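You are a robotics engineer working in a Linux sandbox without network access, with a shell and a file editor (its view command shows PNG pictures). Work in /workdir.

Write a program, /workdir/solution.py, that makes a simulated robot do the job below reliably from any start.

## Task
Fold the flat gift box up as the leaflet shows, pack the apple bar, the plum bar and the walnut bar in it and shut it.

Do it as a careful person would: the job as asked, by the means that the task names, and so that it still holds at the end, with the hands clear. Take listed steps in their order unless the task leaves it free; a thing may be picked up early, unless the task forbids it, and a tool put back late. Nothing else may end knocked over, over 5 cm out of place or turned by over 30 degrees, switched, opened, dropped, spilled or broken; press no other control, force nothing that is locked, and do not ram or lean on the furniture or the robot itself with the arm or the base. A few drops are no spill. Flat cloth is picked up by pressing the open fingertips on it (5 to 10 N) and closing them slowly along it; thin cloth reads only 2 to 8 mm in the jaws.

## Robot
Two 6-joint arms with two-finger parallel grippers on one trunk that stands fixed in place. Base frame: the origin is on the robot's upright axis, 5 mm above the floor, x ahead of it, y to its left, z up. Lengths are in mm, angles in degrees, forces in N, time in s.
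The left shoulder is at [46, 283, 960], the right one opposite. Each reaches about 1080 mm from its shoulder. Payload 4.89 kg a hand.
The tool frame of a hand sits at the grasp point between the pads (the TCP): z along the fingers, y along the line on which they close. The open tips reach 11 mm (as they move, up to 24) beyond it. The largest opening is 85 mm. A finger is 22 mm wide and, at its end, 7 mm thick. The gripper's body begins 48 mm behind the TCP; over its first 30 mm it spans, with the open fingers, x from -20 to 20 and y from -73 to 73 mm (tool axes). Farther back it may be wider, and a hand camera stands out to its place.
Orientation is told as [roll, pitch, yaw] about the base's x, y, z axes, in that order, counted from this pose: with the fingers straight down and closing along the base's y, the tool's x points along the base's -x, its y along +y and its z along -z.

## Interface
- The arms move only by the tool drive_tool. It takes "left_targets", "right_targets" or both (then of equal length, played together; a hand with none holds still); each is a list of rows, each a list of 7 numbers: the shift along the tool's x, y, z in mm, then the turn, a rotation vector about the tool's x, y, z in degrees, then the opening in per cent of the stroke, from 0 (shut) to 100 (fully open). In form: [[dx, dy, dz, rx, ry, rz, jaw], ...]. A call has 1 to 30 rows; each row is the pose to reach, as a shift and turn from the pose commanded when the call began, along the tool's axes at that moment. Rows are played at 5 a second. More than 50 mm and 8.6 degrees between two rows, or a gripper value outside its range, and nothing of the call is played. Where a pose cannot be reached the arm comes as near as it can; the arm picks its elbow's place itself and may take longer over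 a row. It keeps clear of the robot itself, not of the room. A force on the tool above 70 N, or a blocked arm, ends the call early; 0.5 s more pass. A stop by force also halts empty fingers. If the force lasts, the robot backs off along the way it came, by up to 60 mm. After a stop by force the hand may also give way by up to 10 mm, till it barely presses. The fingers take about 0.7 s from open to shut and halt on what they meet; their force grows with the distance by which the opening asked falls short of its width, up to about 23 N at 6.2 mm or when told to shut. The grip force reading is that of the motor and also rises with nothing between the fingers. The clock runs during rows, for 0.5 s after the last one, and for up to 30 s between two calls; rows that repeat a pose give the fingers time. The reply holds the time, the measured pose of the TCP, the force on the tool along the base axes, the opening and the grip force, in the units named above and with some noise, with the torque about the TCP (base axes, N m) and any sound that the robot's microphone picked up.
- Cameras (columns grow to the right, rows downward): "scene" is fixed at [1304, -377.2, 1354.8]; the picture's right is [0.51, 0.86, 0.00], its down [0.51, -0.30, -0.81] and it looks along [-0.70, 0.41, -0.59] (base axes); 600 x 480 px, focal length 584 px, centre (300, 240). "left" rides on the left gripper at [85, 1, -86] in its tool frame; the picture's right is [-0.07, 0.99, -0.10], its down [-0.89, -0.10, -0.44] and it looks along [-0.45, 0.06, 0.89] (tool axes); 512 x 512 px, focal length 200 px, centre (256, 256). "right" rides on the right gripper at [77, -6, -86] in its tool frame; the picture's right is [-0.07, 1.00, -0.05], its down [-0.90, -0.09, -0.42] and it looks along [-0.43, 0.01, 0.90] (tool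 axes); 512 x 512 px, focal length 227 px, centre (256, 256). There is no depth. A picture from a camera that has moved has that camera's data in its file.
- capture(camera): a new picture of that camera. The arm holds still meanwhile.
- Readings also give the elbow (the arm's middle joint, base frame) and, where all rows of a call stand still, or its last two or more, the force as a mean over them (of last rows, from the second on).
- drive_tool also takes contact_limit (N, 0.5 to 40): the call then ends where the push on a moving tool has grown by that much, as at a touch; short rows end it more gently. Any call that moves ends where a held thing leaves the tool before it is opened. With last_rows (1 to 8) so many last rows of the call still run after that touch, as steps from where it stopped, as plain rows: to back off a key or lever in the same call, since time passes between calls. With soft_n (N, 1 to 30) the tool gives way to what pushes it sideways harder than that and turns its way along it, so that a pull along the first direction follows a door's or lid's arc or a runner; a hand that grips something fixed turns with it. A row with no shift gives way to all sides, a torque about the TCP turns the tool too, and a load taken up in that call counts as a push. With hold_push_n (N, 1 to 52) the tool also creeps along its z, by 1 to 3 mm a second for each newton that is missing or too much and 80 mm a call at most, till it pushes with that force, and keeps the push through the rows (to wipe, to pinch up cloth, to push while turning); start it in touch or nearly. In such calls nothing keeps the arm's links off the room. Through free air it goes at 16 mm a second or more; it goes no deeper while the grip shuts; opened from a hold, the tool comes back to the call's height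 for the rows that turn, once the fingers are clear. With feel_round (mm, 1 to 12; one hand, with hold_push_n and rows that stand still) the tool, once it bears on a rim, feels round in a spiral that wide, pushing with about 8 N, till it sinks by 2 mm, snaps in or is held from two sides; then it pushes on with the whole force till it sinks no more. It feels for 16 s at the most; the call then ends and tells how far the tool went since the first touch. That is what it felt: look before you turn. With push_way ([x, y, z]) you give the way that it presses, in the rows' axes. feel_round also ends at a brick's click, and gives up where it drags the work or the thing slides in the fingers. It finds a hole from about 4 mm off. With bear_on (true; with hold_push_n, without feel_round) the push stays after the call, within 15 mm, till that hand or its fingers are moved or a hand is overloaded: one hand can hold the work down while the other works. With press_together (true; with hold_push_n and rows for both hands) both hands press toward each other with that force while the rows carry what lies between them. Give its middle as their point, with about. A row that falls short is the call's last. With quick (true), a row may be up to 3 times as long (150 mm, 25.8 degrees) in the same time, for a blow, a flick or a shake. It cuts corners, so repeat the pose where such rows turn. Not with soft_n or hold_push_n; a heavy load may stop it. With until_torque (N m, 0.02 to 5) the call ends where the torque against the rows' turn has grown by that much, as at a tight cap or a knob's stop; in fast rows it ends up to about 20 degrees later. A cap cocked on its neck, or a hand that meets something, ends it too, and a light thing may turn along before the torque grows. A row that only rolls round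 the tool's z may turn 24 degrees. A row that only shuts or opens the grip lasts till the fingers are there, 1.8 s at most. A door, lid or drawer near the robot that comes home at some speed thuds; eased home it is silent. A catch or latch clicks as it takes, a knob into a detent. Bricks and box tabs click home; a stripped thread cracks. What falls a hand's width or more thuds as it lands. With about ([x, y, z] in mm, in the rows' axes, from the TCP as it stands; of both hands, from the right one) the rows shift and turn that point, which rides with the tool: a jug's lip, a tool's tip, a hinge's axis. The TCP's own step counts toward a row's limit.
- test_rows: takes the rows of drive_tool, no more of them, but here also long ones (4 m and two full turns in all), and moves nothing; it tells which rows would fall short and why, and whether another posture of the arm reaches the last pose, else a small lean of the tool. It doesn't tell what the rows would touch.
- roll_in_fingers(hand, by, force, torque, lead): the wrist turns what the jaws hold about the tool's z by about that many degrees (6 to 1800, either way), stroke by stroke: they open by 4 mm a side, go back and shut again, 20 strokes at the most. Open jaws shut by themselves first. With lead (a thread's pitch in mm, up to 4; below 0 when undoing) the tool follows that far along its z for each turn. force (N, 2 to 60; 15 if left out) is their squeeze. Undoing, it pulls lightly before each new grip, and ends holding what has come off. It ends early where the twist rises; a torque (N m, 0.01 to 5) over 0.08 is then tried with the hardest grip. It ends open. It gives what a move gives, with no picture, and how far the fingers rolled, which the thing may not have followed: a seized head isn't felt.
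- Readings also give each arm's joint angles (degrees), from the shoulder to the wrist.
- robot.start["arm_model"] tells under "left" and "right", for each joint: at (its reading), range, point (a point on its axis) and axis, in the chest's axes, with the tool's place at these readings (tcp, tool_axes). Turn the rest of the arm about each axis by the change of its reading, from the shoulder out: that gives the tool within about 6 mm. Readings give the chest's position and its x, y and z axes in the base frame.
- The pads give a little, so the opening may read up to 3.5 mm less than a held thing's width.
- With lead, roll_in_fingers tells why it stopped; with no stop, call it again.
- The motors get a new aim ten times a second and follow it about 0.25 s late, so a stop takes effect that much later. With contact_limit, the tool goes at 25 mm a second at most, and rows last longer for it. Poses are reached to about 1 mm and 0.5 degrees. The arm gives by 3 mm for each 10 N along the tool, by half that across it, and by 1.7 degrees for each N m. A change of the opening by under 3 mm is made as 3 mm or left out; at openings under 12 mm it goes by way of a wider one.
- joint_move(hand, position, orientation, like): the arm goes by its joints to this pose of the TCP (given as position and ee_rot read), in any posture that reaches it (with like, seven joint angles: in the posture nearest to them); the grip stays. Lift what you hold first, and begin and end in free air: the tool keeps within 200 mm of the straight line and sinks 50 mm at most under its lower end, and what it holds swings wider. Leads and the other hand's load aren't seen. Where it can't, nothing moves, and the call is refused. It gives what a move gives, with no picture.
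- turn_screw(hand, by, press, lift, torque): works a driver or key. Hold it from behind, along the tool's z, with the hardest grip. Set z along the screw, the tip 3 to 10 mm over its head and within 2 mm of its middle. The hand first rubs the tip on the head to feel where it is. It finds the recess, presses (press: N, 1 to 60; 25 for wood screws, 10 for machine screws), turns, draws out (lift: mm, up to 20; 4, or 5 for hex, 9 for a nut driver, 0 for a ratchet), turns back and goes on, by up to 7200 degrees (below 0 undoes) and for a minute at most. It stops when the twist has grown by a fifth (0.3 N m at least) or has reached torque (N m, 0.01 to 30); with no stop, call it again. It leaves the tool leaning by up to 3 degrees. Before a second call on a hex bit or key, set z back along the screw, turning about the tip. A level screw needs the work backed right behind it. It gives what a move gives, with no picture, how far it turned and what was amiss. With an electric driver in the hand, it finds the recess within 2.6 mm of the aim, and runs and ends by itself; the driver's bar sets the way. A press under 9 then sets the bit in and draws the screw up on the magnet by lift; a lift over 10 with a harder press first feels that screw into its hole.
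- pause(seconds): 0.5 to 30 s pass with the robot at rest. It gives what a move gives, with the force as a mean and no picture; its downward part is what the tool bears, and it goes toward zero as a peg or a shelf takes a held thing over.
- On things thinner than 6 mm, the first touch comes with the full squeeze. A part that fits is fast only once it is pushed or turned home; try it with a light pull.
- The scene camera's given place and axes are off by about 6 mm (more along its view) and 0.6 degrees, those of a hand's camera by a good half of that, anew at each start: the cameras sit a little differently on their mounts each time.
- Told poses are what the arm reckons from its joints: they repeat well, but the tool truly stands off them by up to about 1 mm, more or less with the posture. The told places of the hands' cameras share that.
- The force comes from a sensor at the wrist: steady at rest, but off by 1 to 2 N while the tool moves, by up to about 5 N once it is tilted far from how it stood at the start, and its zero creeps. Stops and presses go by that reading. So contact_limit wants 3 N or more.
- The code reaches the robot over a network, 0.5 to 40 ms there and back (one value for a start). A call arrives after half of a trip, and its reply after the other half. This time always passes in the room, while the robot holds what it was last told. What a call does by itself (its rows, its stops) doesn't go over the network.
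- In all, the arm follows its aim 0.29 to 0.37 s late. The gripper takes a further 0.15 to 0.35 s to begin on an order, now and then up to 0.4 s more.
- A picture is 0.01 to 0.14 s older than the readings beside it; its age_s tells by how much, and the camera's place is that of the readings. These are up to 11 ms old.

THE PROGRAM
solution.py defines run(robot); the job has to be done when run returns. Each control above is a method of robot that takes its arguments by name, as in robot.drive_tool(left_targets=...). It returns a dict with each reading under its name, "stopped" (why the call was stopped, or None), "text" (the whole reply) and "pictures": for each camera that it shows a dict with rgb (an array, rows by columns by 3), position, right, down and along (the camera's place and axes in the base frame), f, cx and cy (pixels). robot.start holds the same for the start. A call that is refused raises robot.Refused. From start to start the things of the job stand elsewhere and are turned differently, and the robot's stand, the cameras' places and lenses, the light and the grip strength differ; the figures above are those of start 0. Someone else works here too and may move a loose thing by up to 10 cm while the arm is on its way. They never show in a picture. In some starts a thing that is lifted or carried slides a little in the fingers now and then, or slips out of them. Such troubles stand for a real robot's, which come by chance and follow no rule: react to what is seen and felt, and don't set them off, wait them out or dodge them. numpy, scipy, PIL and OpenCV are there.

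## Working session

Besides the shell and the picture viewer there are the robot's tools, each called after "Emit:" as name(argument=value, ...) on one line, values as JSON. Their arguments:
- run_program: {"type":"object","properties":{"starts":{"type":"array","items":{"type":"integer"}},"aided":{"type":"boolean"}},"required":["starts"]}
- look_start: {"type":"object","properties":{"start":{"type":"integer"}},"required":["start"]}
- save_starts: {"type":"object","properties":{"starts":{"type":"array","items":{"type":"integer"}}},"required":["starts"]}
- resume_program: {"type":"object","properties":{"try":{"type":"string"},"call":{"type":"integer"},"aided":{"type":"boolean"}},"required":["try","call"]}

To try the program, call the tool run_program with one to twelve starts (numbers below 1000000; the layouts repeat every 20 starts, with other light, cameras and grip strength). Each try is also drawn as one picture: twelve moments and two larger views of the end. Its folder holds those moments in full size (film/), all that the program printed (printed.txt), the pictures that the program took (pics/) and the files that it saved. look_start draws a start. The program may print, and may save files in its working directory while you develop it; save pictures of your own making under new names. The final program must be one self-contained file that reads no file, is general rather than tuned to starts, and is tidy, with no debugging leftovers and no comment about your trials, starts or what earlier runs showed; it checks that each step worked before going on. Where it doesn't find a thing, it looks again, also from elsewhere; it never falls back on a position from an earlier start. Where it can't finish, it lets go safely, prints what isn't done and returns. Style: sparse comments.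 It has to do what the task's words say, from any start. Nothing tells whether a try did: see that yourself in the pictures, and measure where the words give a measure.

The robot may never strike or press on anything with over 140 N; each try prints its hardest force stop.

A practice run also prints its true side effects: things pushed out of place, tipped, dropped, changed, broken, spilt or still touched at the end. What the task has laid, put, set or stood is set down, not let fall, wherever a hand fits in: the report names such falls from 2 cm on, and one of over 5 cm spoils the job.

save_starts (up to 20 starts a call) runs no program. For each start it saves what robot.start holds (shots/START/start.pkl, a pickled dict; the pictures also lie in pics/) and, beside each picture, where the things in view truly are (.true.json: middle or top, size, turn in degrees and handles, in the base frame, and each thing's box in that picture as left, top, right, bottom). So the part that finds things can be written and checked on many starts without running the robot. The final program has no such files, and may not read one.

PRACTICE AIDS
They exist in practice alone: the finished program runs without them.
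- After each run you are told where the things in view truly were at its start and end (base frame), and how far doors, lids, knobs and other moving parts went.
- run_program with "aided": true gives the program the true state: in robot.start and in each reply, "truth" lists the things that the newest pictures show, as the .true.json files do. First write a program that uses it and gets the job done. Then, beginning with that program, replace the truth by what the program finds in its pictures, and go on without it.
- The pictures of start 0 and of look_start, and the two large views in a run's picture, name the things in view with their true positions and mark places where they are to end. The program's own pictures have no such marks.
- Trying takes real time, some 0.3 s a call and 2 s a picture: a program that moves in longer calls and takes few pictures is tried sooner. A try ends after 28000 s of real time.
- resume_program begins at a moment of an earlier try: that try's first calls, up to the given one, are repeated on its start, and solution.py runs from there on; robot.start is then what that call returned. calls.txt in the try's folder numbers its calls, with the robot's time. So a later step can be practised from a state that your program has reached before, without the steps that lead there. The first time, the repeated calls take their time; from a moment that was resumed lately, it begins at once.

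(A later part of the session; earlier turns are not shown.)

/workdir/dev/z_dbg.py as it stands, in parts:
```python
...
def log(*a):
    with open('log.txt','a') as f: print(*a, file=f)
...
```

Emit:
run_program(starts=[2,3,4,5,6,7,8,10,13,15], aided=true)

```text
start 2: the program ran to its end; ended at 328 s after 186 calls; force stops 0; side effects: none; picture: runs/031_start2/film.png
truly, at the start (base frame, mm): flat gift box middle [625.0, -230.0, 751.0], turned 85.0 degrees; apple bar middle [457.0, -8.0, 759.0], turned 15.0 degrees; flat gift box inside top [623.0, -229.0, 753.0], turned 85.0 degrees; plum bar middle [604.0, -49.0, 759.0], turned -26.0 degrees; walnut bar middle [853.0, -88.0, 759.0], turned -36.0 degrees; leaflet middle [658.0, 130.0, 882.0], turned -14.0 degrees; flat gift box left side middle [616.0, -335.0, 751.0], turned to 0.0 degrees (shut 90.0, open 0.0); flat gift box left back ear middle [506.0, -325.0, 751.0], turned to 0.0 degrees (shut 90.0, open 0.0); flat gift box left front ear middle [728.0, -344.0, 751.0], turned to -0.0 degrees (shut 90.0, open 0.0); flat gift box left lid wing middle [398.0, -306.0, 751.0], turned to 0.0 degrees (shut 90.0, open 0.0); flat gift box back wall middle [514.0, -220.0, 751.0], turned to -0.0 degrees (shut 90.0, open 0.0); flat gift box front wall middle [735.0, -239.0, 751.0], turned to -0.0 degrees (shut 90.0, open 0.0); flat gift box right side middle [634.0, -124.0, 751.0], turned to 0.0 degrees (shut 90.0, open 0.0); flat gift box wall top middle [762.0, -241.0, 751.0], turned to -0.0 degrees (shut 90.0, open 0.0); flat gift box right back ear middle [524.0, -115.0, 751.0], turned to 0.0 degrees (shut 90.0, open 0.0); flat gift box inner wall middle [789.0, -243.0, 751.0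], turned to 0.0 degrees (shut 90.0, open 0.0)
truly, at the end (base frame, mm): flat gift box middle [615.0, -250.0, 751.0], turned 84.0 degrees; apple bar middle [457.0, -8.0, 759.0], turned 15.0 degrees; flat gift box inside top [613.0, -250.0, 753.0], turned 84.0 degrees; plum bar middle [604.0, -49.0, 759.0], turned -26.0 degrees; walnut bar middle [853.0, -88.0, 759.0], turned -36.0 degrees; flat gift box left lid wing middle [387.0, -323.0, 751.0], turned to 0.0 degrees (shut 90.0, open 0.0); flat gift box left back ear middle [528.0, -296.0, 775.0], turned to 92.4 degrees (shut 90.0, open 0.0); flat gift box left side middle [607.0, -331.0, 775.0], turned to 90.1 degrees (shut 90.0, open 0.0); flat gift box back wall middle [504.0, -239.0, 751.0], turned to -0.1 degrees (shut 90.0, open 0.0); flat gift box lid middle [399.0, -229.0, 751.0], turned to 0.1 degrees (shut 90.0, open 0.0); leaflet middle [658.0, 130.0, 882.0], turned -14.0 degrees; flat gift box right back ear middle [536.0, -188.0, 775.0], turned to 86.9 degrees (shut 90.0, open 0.0); flat gift box lid flap middle [299.0, -218.0, 751.0], turned to 0.0 degrees (shut 90.0, open 0.0)
truly, parts that move: flat gift box left side turns from 90 (shut) to 0 (open) degrees: 0 at the start, 0 to 152.3 on the way, 90.1 at the end; flat gift box left back ear turns from 90 (shut) to 0 (open) degrees: 0 at the start, -50.5 to 161.9 on the way, 92.4 at the end; flat gift box left front ear turns from 90 (shut) to 0 (open) degrees: -0 at the start, -50.5 to 155.1 on the way, 89.6 at the end; flat gift box left lid wing turns from 90 (shut) to 0 (open) degrees: 0 at the start, 0 to 0 on the way, 0 at the end; flat gift box back wall turns from 90 (shut) to 0 (open) degrees: -0 at the start, -1.4 to -0 on the way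, -0.1 at the end; flat gift box front wall turns from 90 (shut) to 0 (open) degrees: -0 at the start, -0 to 90.6 on the way, 89.4 at the end; flat gift box right side turns from 90 (shut) to 0 (open) degrees: 0 at the start, 0 to 153 on the way, 90.3 at the end; flat gift box wall top turns from 90 (shut) to 0 (open) degrees: -0 at the start, -0 to 86.6 on the way, 85.9 at the end
FAILED the apple bar is not to be seen

start 3: the program ran to its end; ended at 528 s after 299 calls; force stops 0; side effects: none; picture: runs/031_start3/film.png
truly, at the start (base frame, mm): flat gift box middle [510.0, -74.0, 742.0], turned -153.0 degrees; apple bar middle [639.0, 59.0, 749.0], turned 119.0 degrees; flat gift box inside top [511.0, -76.0, 744.0], turned -153.0 degrees; plum bar middle [526.0, 163.0, 749.0], turned 148.0 degrees; walnut bar middle [720.0, -5.0, 749.0], turned -109.0 degrees; leaflet middle [709.0, 237.0, 874.0], turned -27.0 degrees; flat gift box back wall middle [561.0, -173.0, 742.0], turned to -0.0 degrees (shut 90.0, open 0.0); flat gift box right back ear middle [466.0, -220.0, 742.0], turned to 0.0 degrees (shut 90.0, open 0.0); flat gift box left front ear middle [554.0, 74.0, 742.0], turned to -0.0 degrees (shut 90.0, open 0.0); flat gift box lid middle [608.0, -267.0, 742.0], turned to 0.0 degrees (shut 90.0, open 0.0); flat gift box right lid wing middle [524.0, -313.0, 742.0], turned to 0.0 degrees (shut 90.0, open 0.0); flat gift box right side middle [416.0, -122.0, 742.0], turned to 0.0 degrees (shut 90.0, open 0.0); flat gift box left back ear middle [654.0, -125.0, 742.0], turned to 0.0 degrees (shut 90.0, open 0.0); flat gift box inner wall middle [436.0, 73.0, 742.0], turned to 0.0 degrees (shut 90.0, open 0.0); flat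 gift box wall top middle [448.0, 49.0, 742.0], turned to -0.0 degrees (shut 90.0, open 0.0); flat gift box left lid wing middle [695.0, -227.0, 742.0], turned to 0.0 degrees (shut 90.0, open 0.0)
truly, at the end (base frame, mm): leaflet middle [709.0, 237.0, 874.0], turned -27.0 degrees
truly, parts that move: flat gift box back wall turns from 90 (shut) to 0 (open) degrees: -0 at the start, -0.4 to 90.5 on the way, 90.5 at the end; flat gift box right back ear turns from 90 (shut) to 0 (open) degrees: 0 at the start, -49.5 to 163 on the way, 90.7 at the end; flat gift box left front ear turns from 90 (shut) to 0 (open) degrees: -0 at the start, -37.9 to 153.4 on the way, 89.6 at the end; flat gift box lid turns from 90 (shut) to 0 (open) degrees: 0 at the start, -0.9 to 89.5 on the way, 89.5 at the end; flat gift box right lid wing turns from 90 (shut) to 0 (open) degrees: 0 at the start, 0 to 107.9 on the way, 87.7 at the end; flat gift box right side turns from 90 (shut) to 0 (open) degrees: 0 at the start, 0 to 152 on the way, 89.5 at the end; flat gift box left back ear turns from 90 (shut) to 0 (open) degrees: 0 at the start, -37.8 to 161.6 on the way, 93.3 at the end; flat gift box inner wall turns from 90 (shut) to 0 (open) degrees: 0 at the start, 0 to 125.8 on the way, 90.2 at the end

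start 4: the program ran to its end; ended at 530 s after 322 calls; force stops 0; side effects: none; picture: runs/031_start4/film.png
truly, at the start (base frame, mm): flat gift box middle [680.0, -235.0, 746.0], turned -89.0 degrees; apple bar middle [536.0, -10.0, 754.0], turned 57.0 degrees; flat gift box inside top [682.0, -235.0, 748.0], turned -89.0 degrees; plum bar middle [915.0, -20.0, 754.0], turned 91.0 degrees; walnut bar middle [814.0, -30.0, 754.0], turned 76.0 degrees; flat gift box right front ear middle [570.0, -343.0, 746.0], turned to -0.0 degrees (shut 90.0, open 0.0); flat gift box right side middle [682.0, -340.0, 746.0], turned to 0.0 degrees (shut 90.0, open 0.0); leaflet middle [654.0, 181.0, 878.0], turned -14.0 degrees; flat gift box front wall middle [569.0, -237.0, 746.0], turned to -0.0 degrees (shut 90.0, open 0.0); flat gift box wall top middle [542.0, -238.0, 746.0], turned to -0.0 degrees (shut 90.0, open 0.0); flat gift box inner wall middle [515.0, -238.0, 746.0], turned to 0.0 degrees (shut 90.0, open 0.0); flat gift box right back ear middle [792.0, -338.0, 746.0], turned to 0.0 degrees (shut 90.0, open 0.0); flat gift box back wall middle [791.0, -232.0, 746.0], turned to -0.0 degrees (shut 90.0, open 0.0); flat gift box left front ear middle [565.0, -132.0, 746.0], turned to -0.0 degrees (shut 90.0, open 0.0); flat gift box left side middle [677.0, -129.0, 746.0], turned to 0.0 degrees (shut 90.0, open 0.0); flat gift box right lid wing middle [901.0, -326.0, 746.0], turned to 0.0 degrees (shut 90.0, open 0.0)
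truly, at the end (base frame, mm): flat gift box right lid wing middle [486.0, -237.0, 776.0], turned to 87.7 degrees (shut 90.0, open 0.0); flat gift box right side middle [484.0, -240.0, 771.0], turned to 89.2 degrees (shut 90.0, open 0.0); leaflet middle [654.0, 181.0, 878.0], turned -14.0 degrees; flat gift box lid middle [510.0, -162.0, 795.0], turned to 89.2 degrees (shut 90.0, open 0.0)
truly, parts that move: flat gift box right front ear turns from 90 (shut) to 0 (open) degrees: -0 at the start, -47.8 to 155.4 on the way, 89.6 at the end; flat gift box right side turns from 90 (shut) to 0 (open) degrees: 0 at the start, 0 to 151.6 on the way, 89.2 at the end; flat gift box front wall turns from 90 (shut) to 0 (open) degrees: -0 at the start, -0.1 to 90.6 on the way, 89.4 at the end; flat gift box wall top turns from 90 (shut) to 0 (open) degrees: -0 at the start, -0 to 89.6 on the way, 86.1 at the end; flat gift box inner wall turns from 90 (shut) to 0 (open) degrees: 0 at the start, 0 to 125.4 on the way, 93 at the end; flat gift box right back ear turns from 90 (shut) to 0 (open) degrees: 0 at the start, -47.8 to 162.4 on the way, 92.7 at the end; flat gift box back wall turns from 90 (shut) to 0 (open) degrees: -0 at the start, -0.1 to 90.6 on the way, 90.6 at the end; flat gift box left front ear turns from 90 (shut) to 0 (open) degrees: -0 at the start, -37.6 to 154.2 on the way, 89.6 at the end

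start 5: the program ran to its end; ended at 204 s after 124 calls; force stops 1, the hardest at 70 N; side effects: none; picture: runs/031_start5/film.png
truly, at the start (base frame, mm): flat gift box middle [480.0, -259.0, 747.0], turned -80.0 degrees; apple bar middle [624.0, -68.0, 754.0], turned -10.0 degrees; flat gift box inside top [482.0, -259.0, 749.0], turned -80.0 degrees; plum bar middle [366.0, 36.0, 754.0], turned -46.0 degrees; walnut bar middle [751.0, -66.0, 754.0], turned 123.0 degrees; leaflet middle [630.0, 150.0, 878.0], turned -8.0 degrees; flat gift box right side middle [498.0, -363.0, 747.0], turned to 0.0 degrees (shut 90.0, open 0.0); flat gift box right back ear middle [607.0, -344.0, 747.0], turned to 0.0 degrees (shut 90.0, open 0.0); flat gift box right front ear middle [387.0, -382.0, 747.0], turned to -0.0 degrees (shut 90.0, open 0.0); flat gift box right lid wing middle [713.0, -316.0, 747.0], turned to 0.0 degrees (shut 90.0, open 0.0); flat gift box left back ear middle [571.0, -136.0, 747.0], turned to 0.0 degrees (shut 90.0, open 0.0); flat gift box back wall middle [590.0, -240.0, 747.0], turned to -0.0 degrees (shut 90.0, open 0.0); flat gift box left lid wing middle [681.0, -128.0, 747.0], turned to 0.0 degrees (shut 90.0, open 0.0); flat gift box left side middle [463.0, -155.0, 747.0], turned to 0.0 degrees (shut 90.0, open 0.0); flat gift box front wall middle [371.0, -278.0, 747.0], turned to -0.0 degrees (shut 90.0, open 0.0); flat gift box wall top middle [344.0, -282.0, 747.0], turned to -0.0 degrees (shut 90.0, open 0.0)
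truly, at the end (base frame, mm): flat gift box middle [623.0, -302.0, 747.0], turned -83.0 degrees; apple bar middle [624.0, -68.0, 754.0], turned -10.0 degrees; flat gift box inside top [625.0, -302.0, 749.0], turned -83.0 degrees; plum bar middle [366.0, 36.0, 754.0], turned -46.0 degrees; walnut bar middle [756.0, -64.0, 754.0], turned 130.0 degrees; flat gift box right front ear middle [546.0, -364.0, 771.0], turned to 87.6 degrees (shut 90.0, open 0.0); flat gift box inner wall middle [459.0, -322.0, 747.0], turned to -0.0 degrees (shut 90.0, open 0.0); flat gift box wall top middle [486.0, -318.0, 747.0], turned to -0.0 degrees (shut 90.0, open 0.0); flat gift box front wall middle [513.0, -315.0, 747.0], turned to 0.0 degrees (shut 90.0, open 0.0); flat gift box right side middle [633.0, -383.0, 771.0], turned to 90.2 degrees (shut 90.0, open 0.0); flat gift box left front ear middle [534.0, -258.0, 773.0], turned to 89.0 degrees (shut 90.0, open 0.0); leaflet middle [630.0, 150.0, 878.0], turned -8.0 degrees; flat gift box right back ear middle [711.0, -346.0, 771.0], turned to 92.3 degrees (shut 90.0, open 0.0)
truly, parts that move: flat gift box right side turns from 90 (shut) to 0 (open) degrees: 0 at the start, 0 to 153.8 on the way, 90.2 at the end; flat gift box right back ear turns from 90 (shut) to 0 (open) degrees: 0 at the start, -55.6 to 161.8 on the way, 92.3 at the end; flat gift box right front ear turns from 90 (shut) to 0 (open) degrees: -0 at the start, -55.6 to 153.6 on the way, 87.6 at the end; flat gift box right lid wing turns from 90 (shut) to 0 (open) degrees: 0 at the start, 0 to 0 on the way, 0 at the end; flat gift box left back ear turns from 90 (shut) to 0 (open) degrees: 0 at the start, -41.9 to 165 on the way, 85.1 at the end; flat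 gift box back wall turns from 90 (shut) to 0 (open) degrees: -0 at the start, -0 to -0 on the way, -0 at the end; flat gift box left lid wing turns from 90 (shut) to 0 (open) degrees: 0 at the start, 0 to 0 on the way, 0 at the end; flat gift box left side turns from 90 (shut) to 0 (open) degrees: 0 at the start, 0 to 150.1 on the way, 85.8 at the end
FAILED the right hand was held up

start 6: the program ran to its end; ended at 473 s after 294 calls; force stops 1, the hardest at 98 N; side effects: none; picture: runs/031_start6/film.png
truly, at the start (base frame, mm): flat gift box middle [668.0, -134.0, 737.0], turned 68.0 degrees; apple bar middle [897.0, -22.0, 744.0], turned -99.0 degrees; flat gift box inside top [666.0, -133.0, 738.0], turned 68.0 degrees; plum bar middle [528.0, 188.0, 744.0], turned -37.0 degrees; walnut bar middle [678.0, 126.0, 744.0], turned -175.0 degrees; leaflet middle [793.0, 275.0, 868.0], turned -32.0 degrees; flat gift box left back ear middle [526.0, -189.0, 737.0], turned to 0.0 degrees (shut 90.0, open 0.0); flat gift box left side middle [628.0, -231.0, 737.0], turned to 0.0 degrees (shut 90.0, open 0.0); flat gift box left lid wing middle [429.0, -139.0, 737.0], turned to 0.0 degrees (shut 90.0, open 0.0); flat gift box back wall middle [565.0, -92.0, 737.0], turned to -0.0 degrees (shut 90.0, open 0.0); flat gift box right back ear middle [606.0, 6.0, 737.0], turned to 0.0 degrees (shut 90.0, open 0.0); flat gift box right lid wing middle [501.0, 38.0, 737.0], turned to 0.0 degrees (shut 90.0, open 0.0); flat gift box lid middle [468.0, -52.0, 737.0], turned to 0.0 degrees (shut 90.0, open 0.0); flat gift box right side middle [708.0, -36.0, 737.0], turned to 0.0 degrees (shut 90.0, open 0.0); flat gift box left front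 ear middle [732.0, -274.0, 737.0], turned to -0.0 degrees (shut 90.0, open 0.0); flat gift box lid flap middle [374.0, -14.0, 737.0], turned to 0.0 degrees (shut 90.0, open 0.0)
truly, at the end (base frame, mm): flat gift box right lid wing middle [698.0, -44.0, 794.0], turned to 87.7 degrees (shut 90.0, open 0.0); flat gift box right back ear middle [612.0, -33.0, 761.0], turned to 90.1 degrees (shut 90.0, open 0.0); flat gift box lid middle [659.0, -112.0, 811.0], turned to 70.8 degrees (shut 90.0, open 0.0); flat gift box right side middle [699.0, -41.0, 761.0], turned to 89.8 degrees (shut 90.0, open 0.0); flat gift box back wall middle [588.0, -82.0, 761.0], turned to 90.5 degrees (shut 90.0, open 0.0); flat gift box lid flap middle [740.0, -147.0, 821.0], turned to 72.2 degrees (shut 90.0, open 0.0); leaflet middle [793.0, 275.0, 868.0], turned -32.0 degrees; flat gift box wall top middle [744.0, -149.0, 784.0], turned to 93.3 degrees (shut 90.0, open 0.0); flat gift box left lid wing middle [637.0, -187.0, 794.0], turned to 87.6 degrees (shut 90.0, open 0.0); flat gift box inner wall middle [740.0, -147.0, 761.0], turned to 85.9 degrees (shut 90.0, open 0.0); flat gift box front wall middle [747.0, -150.0, 761.0], turned to 89.4 degrees (shut 90.0, open 0.0); flat gift box left side middle [635.0, -191.0, 761.0], turned to 89.8 degrees (shut 90.0, open 0.0)
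truly, parts that move: flat gift box left back ear turns from 90 (shut) to 0 (open) degrees: 0 at the start, -38.2 to 159.9 on the way, 91.2 at the end; flat gift box left side turns from 90 (shut) to 0 (open) degrees: 0 at the start, 0 to 149.2 on the way, 89.8 at the end; flat gift box left lid wing turns from 90 (shut) to 0 (open) degrees: 0 at the start, 0 to 110.3 on the way, 87.6 at the end; flat gift box back wall turns from 90 (shut) to 0 (open) degrees: -0 at the start, -2.3 to 90.5 on the way, 90.5 at the end; flat gift box right back ear turns from 90 (shut) to 0 (open) degrees: 0 at the start, -47.1 to 160.8 on the way, 90.1 at the end; flat gift box right lid wing turns from 90 (shut) to 0 (open) degrees: 0 at the start, 0 to 112.4 on the way, 87.7 at the end; flat gift box lid turns from 90 (shut) to 0 (open) degrees: 0 at the start, -1.1 to 70.9 on the way, 70.8 at the end; flat gift box right side turns from 90 (shut) to 0 (open) degrees: 0 at the start, 0 to 151.4 on the way, 89.8 at the end
FAILED row 1 steps farther than a row can; nothing moved
Could not take the left hand clear: the left hand was held up.
Could not take the left hand clear: the left hand was held up.

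start 7: the program ran to its end; ended at 544 s after 324 calls; force stops 0; side effects: none; picture: runs/031_start7/film.png
truly, at the start (base frame, mm): flat gift box middle [564.0, -34.0, 741.0], turned -103.0 degrees; apple bar middle [587.0, 174.0, 748.0], turned 2.0 degrees; flat gift box inside top [566.0, -34.0, 742.0], turned -103.0 degrees; plum bar middle [746.0, 202.0, 748.0], turned -117.0 degrees; walnut bar middle [494.0, 213.0, 748.0], turned 25.0 degrees; leaflet middle [554.0, 384.0, 872.0], turned 13.0 degrees; flat gift box right back ear middle [648.0, -161.0, 741.0], turned to 0.0 degrees (shut 90.0, open 0.0); flat gift box right side middle [541.0, -137.0, 741.0], turned to 0.0 degrees (shut 90.0, open 0.0); flat gift box right lid wing middle [757.0, -175.0, 741.0], turned to 0.0 degrees (shut 90.0, open 0.0); flat gift box back wall middle [672.0, -58.0, 741.0], turned to -0.0 degrees (shut 90.0, open 0.0); flat gift box lid middle [775.0, -81.0, 741.0], turned to 0.0 degrees (shut 90.0, open 0.0); flat gift box right front ear middle [431.0, -112.0, 741.0], turned to -0.0 degrees (shut 90.0, open 0.0); flat gift box front wall middle [456.0, -9.0, 741.0], turned to -0.0 degrees (shut 90.0, open 0.0); flat gift box left back ear middle [695.0, 45.0, 741.0], turned to 0.0 degrees (shut 90.0, open 0.0); flat gift box lid flap middle [873.0, -104.0, 741.0], turned to 0.0 degrees (shut 90.0, open 0.0); flat gift box left lid wing middle [799.0, 11.0, 741.0], turned to 0.0 degrees (shut 90.0, open 0.0)
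truly, at the end (base frame, mm): leaflet middle [554.0, 384.0, 872.0], turned 13.0 degrees
truly, parts that move: flat gift box right back ear turns from 90 (shut) to 0 (open) degrees: 0 at the start, -50.3 to 161.3 on the way, 93.2 at the end; flat gift box right side turns from 90 (shut) to 0 (open) degrees: 0 at the start, 0 to 152.3 on the way, 89.7 at the end; flat gift box right lid wing turns from 90 (shut) to 0 (open) degrees: 0 at the start, 0 to 110.9 on the way, 87.8 at the end; flat gift box back wall turns from 90 (shut) to 0 (open) degrees: -0 at the start, -0.1 to 90.6 on the way, 90.6 at the end; flat gift box lid turns from 90 (shut) to 0 (open) degrees: 0 at the start, -0.9 to 89.5 on the way, 89.5 at the end; flat gift box right front ear turns from 90 (shut) to 0 (open) degrees: -0 at the start, -50.4 to 152 on the way, 89.6 at the end; flat gift box front wall turns from 90 (shut) to 0 (open) degrees: -0 at the start, -0.1 to 90.6 on the way, 89.4 at the end; flat gift box left back ear turns from 90 (shut) to 0 (open) degrees: 0 at the start, -53.3 to 163.2 on the way, 93 at the end

start 8: the program ran to its end; ended at 556 s after 350 calls; force stops 0; side effects: none; picture: runs/031_start8/film.png
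truly, at the start (base frame, mm): flat gift box middle [423.0, -217.0, 748.0], turned -105.0 degrees; apple bar middle [453.0, 5.0, 756.0], turned 150.0 degrees; flat gift box inside top [425.0, -218.0, 750.0], turned -105.0 degrees; plum bar middle [786.0, -59.0, 756.0], turned 142.0 degrees; walnut bar middle [618.0, -29.0, 756.0], turned -169.0 degrees; leaflet middle [599.0, 164.0, 879.0], turned -16.0 degrees; flat gift box right lid wing middle [610.0, -366.0, 748.0], turned to 0.0 degrees (shut 90.0, open 0.0); flat gift box lid flap middle [729.0, -299.0, 748.0], turned to 0.0 degrees (shut 90.0, open 0.0); flat gift box lid middle [632.0, -273.0, 748.0], turned to 0.0 degrees (shut 90.0, open 0.0); flat gift box right back ear middle [502.0, -348.0, 748.0], turned to 0.0 degrees (shut 90.0, open 0.0); flat gift box back wall middle [530.0, -246.0, 748.0], turned to -0.0 degrees (shut 90.0, open 0.0); flat gift box left lid wing middle [660.0, -182.0, 748.0], turned to 0.0 degrees (shut 90.0, open 0.0); flat gift box left side middle [450.0, -115.0, 748.0], turned to 0.0 degrees (shut 90.0, open 0.0); flat gift box left back ear middle [557.0, -144.0, 748.0], turned to 0.0 degrees (shut 90.0, open 0.0); flat gift box right side middle [396.0, -319.0, 748.0], turned to 0.0 degrees (shut 90.0, open 0.0); flat gift box left front ear middle [342.0, -86.0, 748.0], turned to -0.0 degrees (shut 90.0, open 0.0)
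truly, at the end (base frame, mm): flat gift box inside top [457.0, -90.0, 750.0], turned -133.0 degrees; leaflet middle [638.0, 144.0, 879.0], turned -16.0 degrees
truly, parts that move: flat gift box right lid wing turns from 90 (shut) to 0 (open) degrees: 0 at the start, 0 to 111.8 on the way, 87.8 at the end; flat gift box lid flap turns from 90 (shut) to 0 (open) degrees: 0 at the start, 0 to 135.8 on the way, 90.5 at the end; flat gift box lid turns from 90 (shut) to 0 (open) degrees: 0 at the start, -0.9 to 89.8 on the way, 89.8 at the end; flat gift box right back ear turns from 90 (shut) to 0 (open) degrees: 0 at the start, -54.6 to 161.8 on the way, 92.3 at the end; flat gift box back wall turns from 90 (shut) to 0 (open) degrees: -0 at the start, -0.2 to 90.6 on the way, 90.6 at the end; flat gift box left lid wing turns from 90 (shut) to 0 (open) degrees: 0 at the start, 0 to 108.4 on the way, 87.8 at the end; flat gift box left side turns from 90 (shut) to 0 (open) degrees: 0 at the start, 0 to 150.3 on the way, 89.9 at the end; flat gift box left back ear turns from 90 (shut) to 0 (open) degrees: 0 at the start, -42.6 to 162.1 on the way, 93.5 at the end

start 10: the program ran to its end; ended at 515 s after 304 calls; force stops 0; side effects: none; picture: runs/031_start10/film.png
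truly, at the start (base frame, mm): flat gift box middle [672.0, -142.0, 737.0], turned -50.0 degrees; apple bar middle [774.0, 172.0, 744.0], turned -2.0 degrees; flat gift box inside top [673.0, -141.0, 739.0], turned -50.0 degrees; plum bar middle [671.0, 85.0, 744.0], turned 11.0 degrees; walnut bar middle [463.0, 65.0, 744.0], turned -169.0 degrees; leaflet middle [612.0, 298.0, 869.0], turned 11.0 degrees; flat gift box front wall middle [587.0, -214.0, 737.0], turned to -0.0 degrees (shut 90.0, open 0.0); flat gift box wall top middle [566.0, -232.0, 737.0], turned to -0.0 degrees (shut 90.0, open 0.0); flat gift box inner wall middle [546.0, -249.0, 737.0], turned to 0.0 degrees (shut 90.0, open 0.0); flat gift box left front ear middle [518.0, -135.0, 737.0], turned to -0.0 degrees (shut 90.0, open 0.0); flat gift box right front ear middle [655.0, -295.0, 737.0], turned to -0.0 degrees (shut 90.0, open 0.0); flat gift box left side middle [603.0, -62.0, 737.0], turned to 0.0 degrees (shut 90.0, open 0.0); flat gift box right side middle [740.0, -222.0, 737.0], turned to 0.0 degrees (shut 90.0, open 0.0); flat gift box back wall middle [756.0, -70.0, 737.0], turned to -0.0 degrees (shut 90.0, open 0.0); flat gift box left back ear middle [687.0, 10.0, 737.0], turned to 0.0 degrees (shut 90.0, open 0.0); flat gift box right back ear middle [824.0, -151.0, 737.0], turned to 0.0 degrees (shut 90.0, open 0.0)
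truly, at the end (base frame, mm): leaflet middle [612.0, 298.0, 869.0], turned 11.0 degrees; flat gift box wall top middle [536.0, -231.0, 786.0], turned to 81.4 degrees (shut 90.0, open 0.0); flat gift box front wall middle [533.0, -234.0, 762.0], turned to 89.5 degrees (shut 90.0, open 0.0); flat gift box lid flap middle [541.0, -227.0, 766.0], turned to 91.0 degrees (shut 90.0, open 0.0); flat gift box inner wall middle [539.0, -229.0, 763.0], turned to 97.6 degrees (shut 90.0, open 0.0)
truly, parts that move: flat gift box front wall turns from 90 (shut) to 0 (open) degrees: -0 at the start, -0.1 to 90.5 on the way, 89.5 at the end; flat gift box wall top turns from 90 (shut) to 0 (open) degrees: -0 at the start, -0 to 84 on the way, 81.4 at the end; flat gift box inner wall turns from 90 (shut) to 0 (open) degrees: 0 at the start, 0 to 123 on the way, 97.6 at the end; flat gift box left front ear turns from 90 (shut) to 0 (open) degrees: -0 at the start, -33.1 to 157.4 on the way, 89.6 at the end; flat gift box right front ear turns from 90 (shut) to 0 (open) degrees: -0 at the start, -45.5 to 154.4 on the way, 89.6 at the end; flat gift box left side turns from 90 (shut) to 0 (open) degrees: 0 at the start, 0 to 147.9 on the way, 89.1 at the end; flat gift box right side turns from 90 (shut) to 0 (open) degrees: 0 at the start, 0 to 151 on the way, 89.1 at the end; flat gift box back wall turns from 90 (shut) to 0 (open) degrees: -0 at the start, -0.1 to 90.6 on the way, 90.6 at the end

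start 13: the program ran to its end; ended at 545 s after 327 calls; force stops 0; side effects: none; picture: runs/031_start13/film.png
truly, at the start (base frame, mm): flat gift box middle [523.0, -177.0, 744.0], turned -133.0 degrees; apple bar middle [694.0, -9.0, 752.0], turned 8.0 degrees; flat gift box inside top [524.0, -179.0, 745.0], turned -133.0 degrees; plum bar middle [499.0, 58.0, 752.0], turned -92.0 degrees; walnut bar middle [612.0, 71.0, 752.0], turned -12.0 degrees; leaflet middle [642.0, 228.0, 875.0], turned -9.0 degrees; flat gift box right lid wing middle [620.0, -397.0, 744.0], turned to 0.0 degrees (shut 90.0, open 0.0); flat gift box lid middle [682.0, -324.0, 744.0], turned to -0.0 degrees (shut 90.0, open 0.0); flat gift box lid flap middle [756.0, -393.0, 744.0], turned to 0.0 degrees (shut 90.0, open 0.0); flat gift box right back ear middle [533.0, -330.0, 744.0], turned to 0.0 degrees (shut 90.0, open 0.0); flat gift box back wall middle [605.0, -253.0, 744.0], turned to -0.0 degrees (shut 90.0, open 0.0); flat gift box left lid wing middle [749.0, -256.0, 744.0], turned to 0.0 degrees (shut 90.0, open 0.0); flat gift box left back ear middle [676.0, -175.0, 744.0], turned to 0.0 degrees (shut 90.0, open 0.0); flat gift box right side middle [452.0, -255.0, 744.0], turned to 0.0 degrees (shut 90.0, open 0.0); flat gift box left side middle [595.0, -100.0, 744.0], turned to -0.0 degrees (shut 90.0, open 0.0); flat gift box left front ear middle [512.0, -24.0, 744.0], turned to -0.0 degrees (shut 90.0, open 0.0)
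truly, at the end (base frame, mm): flat gift box inside top [532.0, -119.0, 745.0], turned -103.0 degrees; leaflet middle [642.0, 228.0, 875.0], turned -9.0 degrees; flat gift box right lid wing middle [514.0, -195.0, 773.0], turned to 87.8 degrees (shut 90.0, open 0.0); flat gift box right side middle [512.0, -198.0, 768.0], turned to 89.8 degrees (shut 90.0, open 0.0)
truly, parts that move: flat gift box right lid wing turns from 90 (shut) to 0 (open) degrees: 0 at the start, 0 to 112.1 on the way, 87.8 at the end; flat gift box lid turns from 90 (shut) to 0 (open) degrees: -0 at the start, -0.8 to 89.8 on the way, 89.8 at the end; flat gift box lid flap turns from 90 (shut) to 0 (open) degrees: 0 at the start, 0 to 139.3 on the way, 90.5 at the end; flat gift box right back ear turns from 90 (shut) to 0 (open) degrees: 0 at the start, -52.2 to 160.7 on the way, 91.9 at the end; flat gift box back wall turns from 90 (shut) to 0 (open) degrees: -0 at the start, -0.1 to 90.6 on the way, 90.6 at the end; flat gift box left lid wing turns from 90 (shut) to 0 (open) degrees: 0 at the start, 0 to 107.3 on the way, 87.8 at the end; flat gift box left back ear turns from 90 (shut) to 0 (open) degrees: 0 at the start, -54.7 to 161.4 on the way, 92.1 at the end; flat gift box right side turns from 90 (shut) to 0 (open) degrees: 0 at the start, 0 to 152.8 on the way, 89.8 at the end

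start 15: the program ran to its end; ended at 21 s after 11 calls; force stops 1, the hardest at 80 N; side effects: orchard box leaflet is still touched; picture: runs/031_start15/film.png
truly, at the start (base frame, mm): flat gift box middle [377.0, -64.0, 739.0], turned -73.0 degrees; apple bar middle [514.0, 144.0, 746.0], turned -164.0 degrees; flat gift box inside top [379.0, -64.0, 740.0], turned -73.0 degrees; plum bar middle [781.0, 73.0, 746.0], turned 79.0 degrees; walnut bar middle [628.0, 162.0, 746.0], turned -177.0 degrees; leaflet middle [511.0, 327.0, 870.0], turned 1.0 degrees; flat gift box right lid wing middle [615.0, -93.0, 739.0], turned to 0.0 degrees (shut 90.0, open 0.0); flat gift box right back ear middle [513.0, -133.0, 739.0], turned to 0.0 degrees (shut 90.0, open 0.0); flat gift box left lid wing middle [560.0, 91.0, 739.0], turned to 0.0 degrees (shut 90.0, open 0.0); flat gift box right side middle [408.0, -165.0, 739.0], turned to 0.0 degrees (shut 90.0, open 0.0); flat gift box lid middle [584.0, -2.0, 739.0], turned to 0.0 degrees (shut 90.0, open 0.0); flat gift box back wall middle [483.0, -32.0, 739.0], turned to -0.0 degrees (shut 90.0, open 0.0); flat gift box left back ear middle [452.0, 68.0, 739.0], turned to 0.0 degrees (shut 90.0, open 0.0); flat gift box lid flap middle [681.0, 27.0, 739.0], turned to 0.0 degrees (shut 90.0, open 0.0); flat gift box left side middle [347.0, 37.0, 739.0], turned to 0.0 degrees (shut 90.0, open 0.0)
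truly, at the end (base frame, mm): flat gift box middle [356.0, -152.0, 739.0], turned -86.0 degrees; apple bar middle [441.0, 0.0, 746.0], turned 179.0 degrees; flat gift box inside top [358.0, -152.0, 740.0], turned -86.0 degrees; plum bar middle [781.0, 73.0, 746.0], turned 79.0 degrees; walnut bar middle [574.0, -4.0, 746.0], turned -176.0 degrees; leaflet middle [417.0, 361.0, 961.0], turned -2.0 degrees; flat gift box right side middle [363.0, -258.0, 739.0], turned to 0.0 degrees (shut 90.0, open 0.0); flat gift box right back ear middle [473.0, -250.0, 739.0], turned to 0.0 degrees (shut 90.0, open 0.0); flat gift box right front ear middle [251.0, -265.0, 739.0], turned to 0.0 degrees (shut 90.0, open 0.0)
truly, parts that move: flat gift box right lid wing turns from 90 (shut) to 0 (open) degrees: 0 at the start, 0 to 0 on the way, 0 at the end; flat gift box right back ear turns from 90 (shut) to 0 (open) degrees: 0 at the start, 0 to 0 on the way, 0 at the end; flat gift box left lid wing turns from 90 (shut) to 0 (open) degrees: 0 at the start, 0 to 0 on the way, 0 at the end; flat gift box right side turns from 90 (shut) to 0 (open) degrees: 0 at the start, 0 to 0 on the way, 0 at the end; flat gift box lid turns from 90 (shut) to 0 (open) degrees: 0 at the start, 0 to 0 on the way, 0 at the end; flat gift box back wall turns from 90 (shut) to 0 (open) degrees: -0 at the start, -0 to -0 on the way, 0 at the end; flat gift box left back ear turns from 90 (shut) to 0 (open) degrees: 0 at the start, 0 to 0 on the way, 0 at the end; flat gift box lid flap turns from 90 (shut) to 0 (open) degrees: 0 at the start, 0 to 0 on the way, 0 at the end
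FAILED the left hand was held up
```

```bash
cd /workdir; cat > dev/sm <<'E'
#!/bin/bash
# sm [run number]: one summary per start
cd /workdir; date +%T; n=${1:-$(ls runs | tail -1 | cut -c1-3)}
for d in runs/${n}_*; do echo "${d#runs/} $(grep -h STEP $d/log.txt | tail -1 | cut -c1-10) $(grep -h 'FAILED\|^END\|DONE' $d/log.txt | tr '\n' ' ') short:$(grep -c 'out of reach' $d/log.txt)"; done
E
chmod +x dev/sm; dev/sm
```

```text
12:30:54
031_start10 STEP 8 265 DONE END RS=88 RBE=92 RFE=90 LS=88 LFE=90 LBE=94 IW=97 WT=82 FW=89 RW=87 LW=87 FLAP=91 LID=89 BW=91  short:0
031_start13 STEP 8 288 DONE END RS=90 RFE=90 RBE=92 LS=90 LFE=90 LBE=92 IW=94 WT=85 FW=89 LW=88 RW=88 FLAP=91 LID=90 BW=91  short:0
031_start15 STEP 0 0 f FAILED the left hand was held up END   short:0
031_start2 STEP 3 164 FAILED the apple bar is not to be seen END LS=89 LBE=92 LFE=90 RS=90 RBE=87 RFE=90 IW=93 WT=87 FW=90 BW=-0  short:0
031_start3 STEP 8 261 DONE END LS=89 LBE=94 LFE=89 RS=89 RFE=90 RBE=91 IW=90 WT=89 FW=90 LW=87 RW=88 FLAP=91 LID=89 BW=90  short:0
031_start4 STEP 8 282 DONE END LS=88 LFE=90 LBE=93 RS=89 RBE=93 RFE=90 IW=93 WT=86 FW=89 LW=87 RW=87 FLAP=91 LID=89 BW=91  short:0
031_start5 STEP 2 112 FAILED the right hand was held up END RS=90 RBE=92 RFE=88 LS=86 LFE=89 LBE=85  short:0
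031_start6 STEP 8 264 FAILED row 1 steps farther than a row can; nothing moved END LS=90 LBE=91 LFE=90 RS=90 RBE=90 RFE=90 IW=85 WT=93 FW=90 BW=90 LID=71 LW=88 RW=88 FLAP=72  short:3
031_start7 STEP 8 285 DONE END RS=90 RBE=93 RFE=89 LS=90 LFE=90 LBE=94 IW=95 WT=84 FW=90 RW=88 LW=88 FLAP=91 LID=89 BW=91  short:0
031_start8 STEP 8 312 DONE END LS=90 LFE=89 LBE=94 RS=90 RFE=89 RBE=92 IW=88 WT=90 FW=90 LW=88 RW=88 FLAP=91 LID=90 BW=91  short:0
```

```bash
cd /workdir/dev; wc -l *.py; cat a_core.py b_blank.py
```

```text
   98 a_core.py
   91 b_blank.py
  307 c_vision.py
   79 d_reach.py
   95 e_motion.py
  120 f_poses.py
  182 g_bench.py
  360 h_job.py
   42 mock.py
   16 mont.py
   23 top.py
   16 tv.py
   21 vis.py
  102 z_dbg.py
 1552 total
"""Fold a flat mailer box, pack three bars in it and shut it."""
import re
from collections import namedtuple
from itertools import product

import cv2
import numpy as np
from scipy.optimize import least_squares
from scipy.spatial.transform import Rotation

Pose = namedtuple("Pose", "pos rot gap")
X, Y, UP = np.eye(3)
FULL_GAP = 85.0


class Failed(Exception):
    pass


def vec(*a):
    return np.array(a, float)


def unit(v):
    return np.asarray(v, float) / np.linalg.norm(v)


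def sin(deg):
    return np.sin(np.radians(deg))


def cos(deg):
    return np.cos(np.radians(deg))


def turn(axis, deg):
    return Rotation.from_rotvec(unit(axis) * deg, degrees=True).as_matrix()


def wrap(deg, period=360.0):
    return (deg + period / 2) % period - period / 2


def heading(v):
    return np.degrees(np.arctan2(v[1], v[0]))


def sweep(first, last, step):
    return np.linspace(first, last, int(np.ceil(abs(last - first) / step)) + 1)


def lean(toward, deg):
    """Finger direction of a hand that leans this way from the vertical."""
    return -unit(toward) * sin(deg) - UP * cos(deg)


def tip_reach(gap):
    """How far the fingertips stand beyond the TCP at this opening."""
    return np.sqrt(57.5 ** 2 - (gap / 2 - 5.6) ** 2) - 33.0


def moved(pose, by):
    return pose._replace(pos=pose.pos + by)


def between(a, b, t, twist=0.0):
    spin = Rotation.from_matrix(a.rot.T @ b.rot).as_rotvec()
    return Pose(a.pos + t * (b.pos - a.pos), a.rot @ Rotation.from_rotvec(t * spin).as_matrix() @ turn(UP, t * twist),
                a.gap + t * (b.gap - a.gap))


class Frame:
    """A level frame on the table."""

    def __init__(self, origin, yaw):
        self.origin, self.yaw = np.array(origin, float), float(yaw)
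        self.axes = turn(UP, yaw)

    def world(self, p):
        return self.origin + np.asarray(p, float) @ self.axes.T

    def local(self, p):
        return (np.asarray(p, float) - self.origin) @ self.axes

    def sub(self, p, yaw=0.0):
        return Frame(self.world(p), self.yaw + yaw)

    def place(self, pose):
        return Pose(self.world(pose.pos), self.axes @ pose.rot, pose.gap)

    def pose(self, point, fingers, camera, gap=0.0, offset=(0, 0, 0)):
        """Tool pose that puts the fingertips' middle (plus a tool-axes offset) at a local point."""
        z = unit(fingers)
        x = unit(camera - z * (z @ camera))
        rot = self.axes @ np.column_stack([x, np.cross(z, x), z])
        return Pose(self.world(point) - rot @ (vec(*offset) + UP * tip_reach(gap)), rot, gap)


# ---------------------------------------------------------------- the box's pattern
# Box frame: u across the base, v from the front wall toward the lid, w up from the table.

CARD = 3.0
SIDE_U, EAR_V, END_V, WALL = 81.5, 83.2, 86.6, 48.0
INNER_LENGTH = 52.3
LID_V, LID_LENGTH, WING_U, RIM = 134.6, 163.3, 77.0, 40.0
FLAP_V = LID_V + LID_LENGTH
Slab = namedtuple("Slab", "rot shift outline sure")


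def pattern():
    """For each panel its parent, the way it points from its crease, and its flat outline."""
    def strip(v0, v1, u0, u1):
        return [(u0, v0), (u1, v1), (-u1, v1), (-u0, v0)]

    panels = {
        "base": (None, Y, strip(-END_V, END_V, SIDE_U, SIDE_U)),
        "front": ("base", -Y, strip(-END_V, -134.5, 83, 83)),
        "top": ("front", -Y, strip(-134.5, -141.4, 79, 79)),
        "inner": ("top", -Y, strip(-141.4, -187, 79, 76)),
        "back": ("base", Y, strip(END_V, LID_V, SIDE_U, SIDE_U)),
        "lid": ("back", Y, strip(LID_V, FLAP_V, WING_U, WING_U)),
        "flap": ("lid", Y, strip(FLAP_V, FLAP_V + RIM, 72, 61)),
    }
    wing = [(77, 140), (91, 147), (103, 159), (112, 173), (117, 187), (117, 277), (77, 293)]
    for s in (1, -1):
        panels["side", s] = ("base", X * s, [(s * SIDE_U, EAR_V), (s * 129.5, EAR_V),
                                             (s * 129.5, -EAR_V), (s * SIDE_U, -EAR_V)])
        panels["wing", s] = ("lid", X * s, [(s * u, v) for u, v in wing])
        for e, end in ((1, 138), (-1, 142)):
            ear = [(84.5, EAR_V), (128, EAR_V), (128, end - 16), (118, end), (84.5, end)]
            panels["ear", s, e] = (("side", s), Y * e, [(s * u, e * v) for u, v in ear])
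    return panels


PANELS = pattern()


def folded(folds):
    """Where each panel lies in the box frame at these crease angles."""
    slabs = {None: Slab(np.eye(3), np.zeros(3), None, True)}
    for name, (parent, outward, outline) in PANELS.items():
        angle, on = folds.get(name, 0), slabs[parent]
        hinge, spin = vec(*outline[0], CARD / 2), turn(np.cross(outward, UP), angle)
        slabs[name] = Slab(on.rot @ spin, on.shift + on.rot @ (hinge - spin @ hinge),
                           cv2.convexHull(np.float32(outline))[:, 0].astype(float), on.sure and angle in (0, 90))
    del slabs[None]
    return slabs


def on_slab(slab, flat, w=CARD / 2):
    return np.c_[flat, np.full(len(flat), w)] @ slab.rot.T + slab.shift


def within(outline, flat):
    edges, to = np.roll(outline, -1, 0) - outline, flat[..., None, :] - outline
    return (edges[:, 0] * to[..., 1] - edges[:, 1] * to[..., 0] >= -1e-6).all(-1)


def along_outline(outline, step):
    """Points along a polygon's edges, and the edges' directions there."""
    points, ways = [], []
    for a, b in zip(outline, np.roll(outline, -1, 0)):
        count = int(np.linalg.norm(b - a) / step) + 1
        points += [a + (b - a) * (i + 0.5) / count for i in range(count)]
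        ways += [unit(b - a)] * count
    return np.array(points), np.array(ways)


def rim_points(slabs, step=10):
    return np.vstack([on_slab(s, along_outline(s.outline, step)[0]) for s in slabs.values()])


def face_points(slab, step=5):
    (u0, v0), (u1, v1) = slab.outline.min(0), slab.outline.max(0)
    flat = np.mgrid[u0 + 3:u1 - 2:step, v0 + 3:v1 - 2:step].reshape(2, -1).T
    return on_slab(slab, flat[within(slab.outline, flat)])


def strikes(slabs, eye, rays):
    """Which rays from the eye (box frame) meet the card."""
    struck = np.zeros(rays.shape[:-1], bool)
    for slab in slabs.values():
        origin, ways = (eye - slab.shift) @ slab.rot, rays @ slab.rot
        for w in (0, CARD / 2, CARD):
            far = (w - origin[2]) / (ways[..., 2] + 1e-12)
            struck |= (far > 0) & within(slab.outline, origin[:2] + far[..., None] * ways[..., :2])
    return struck
```

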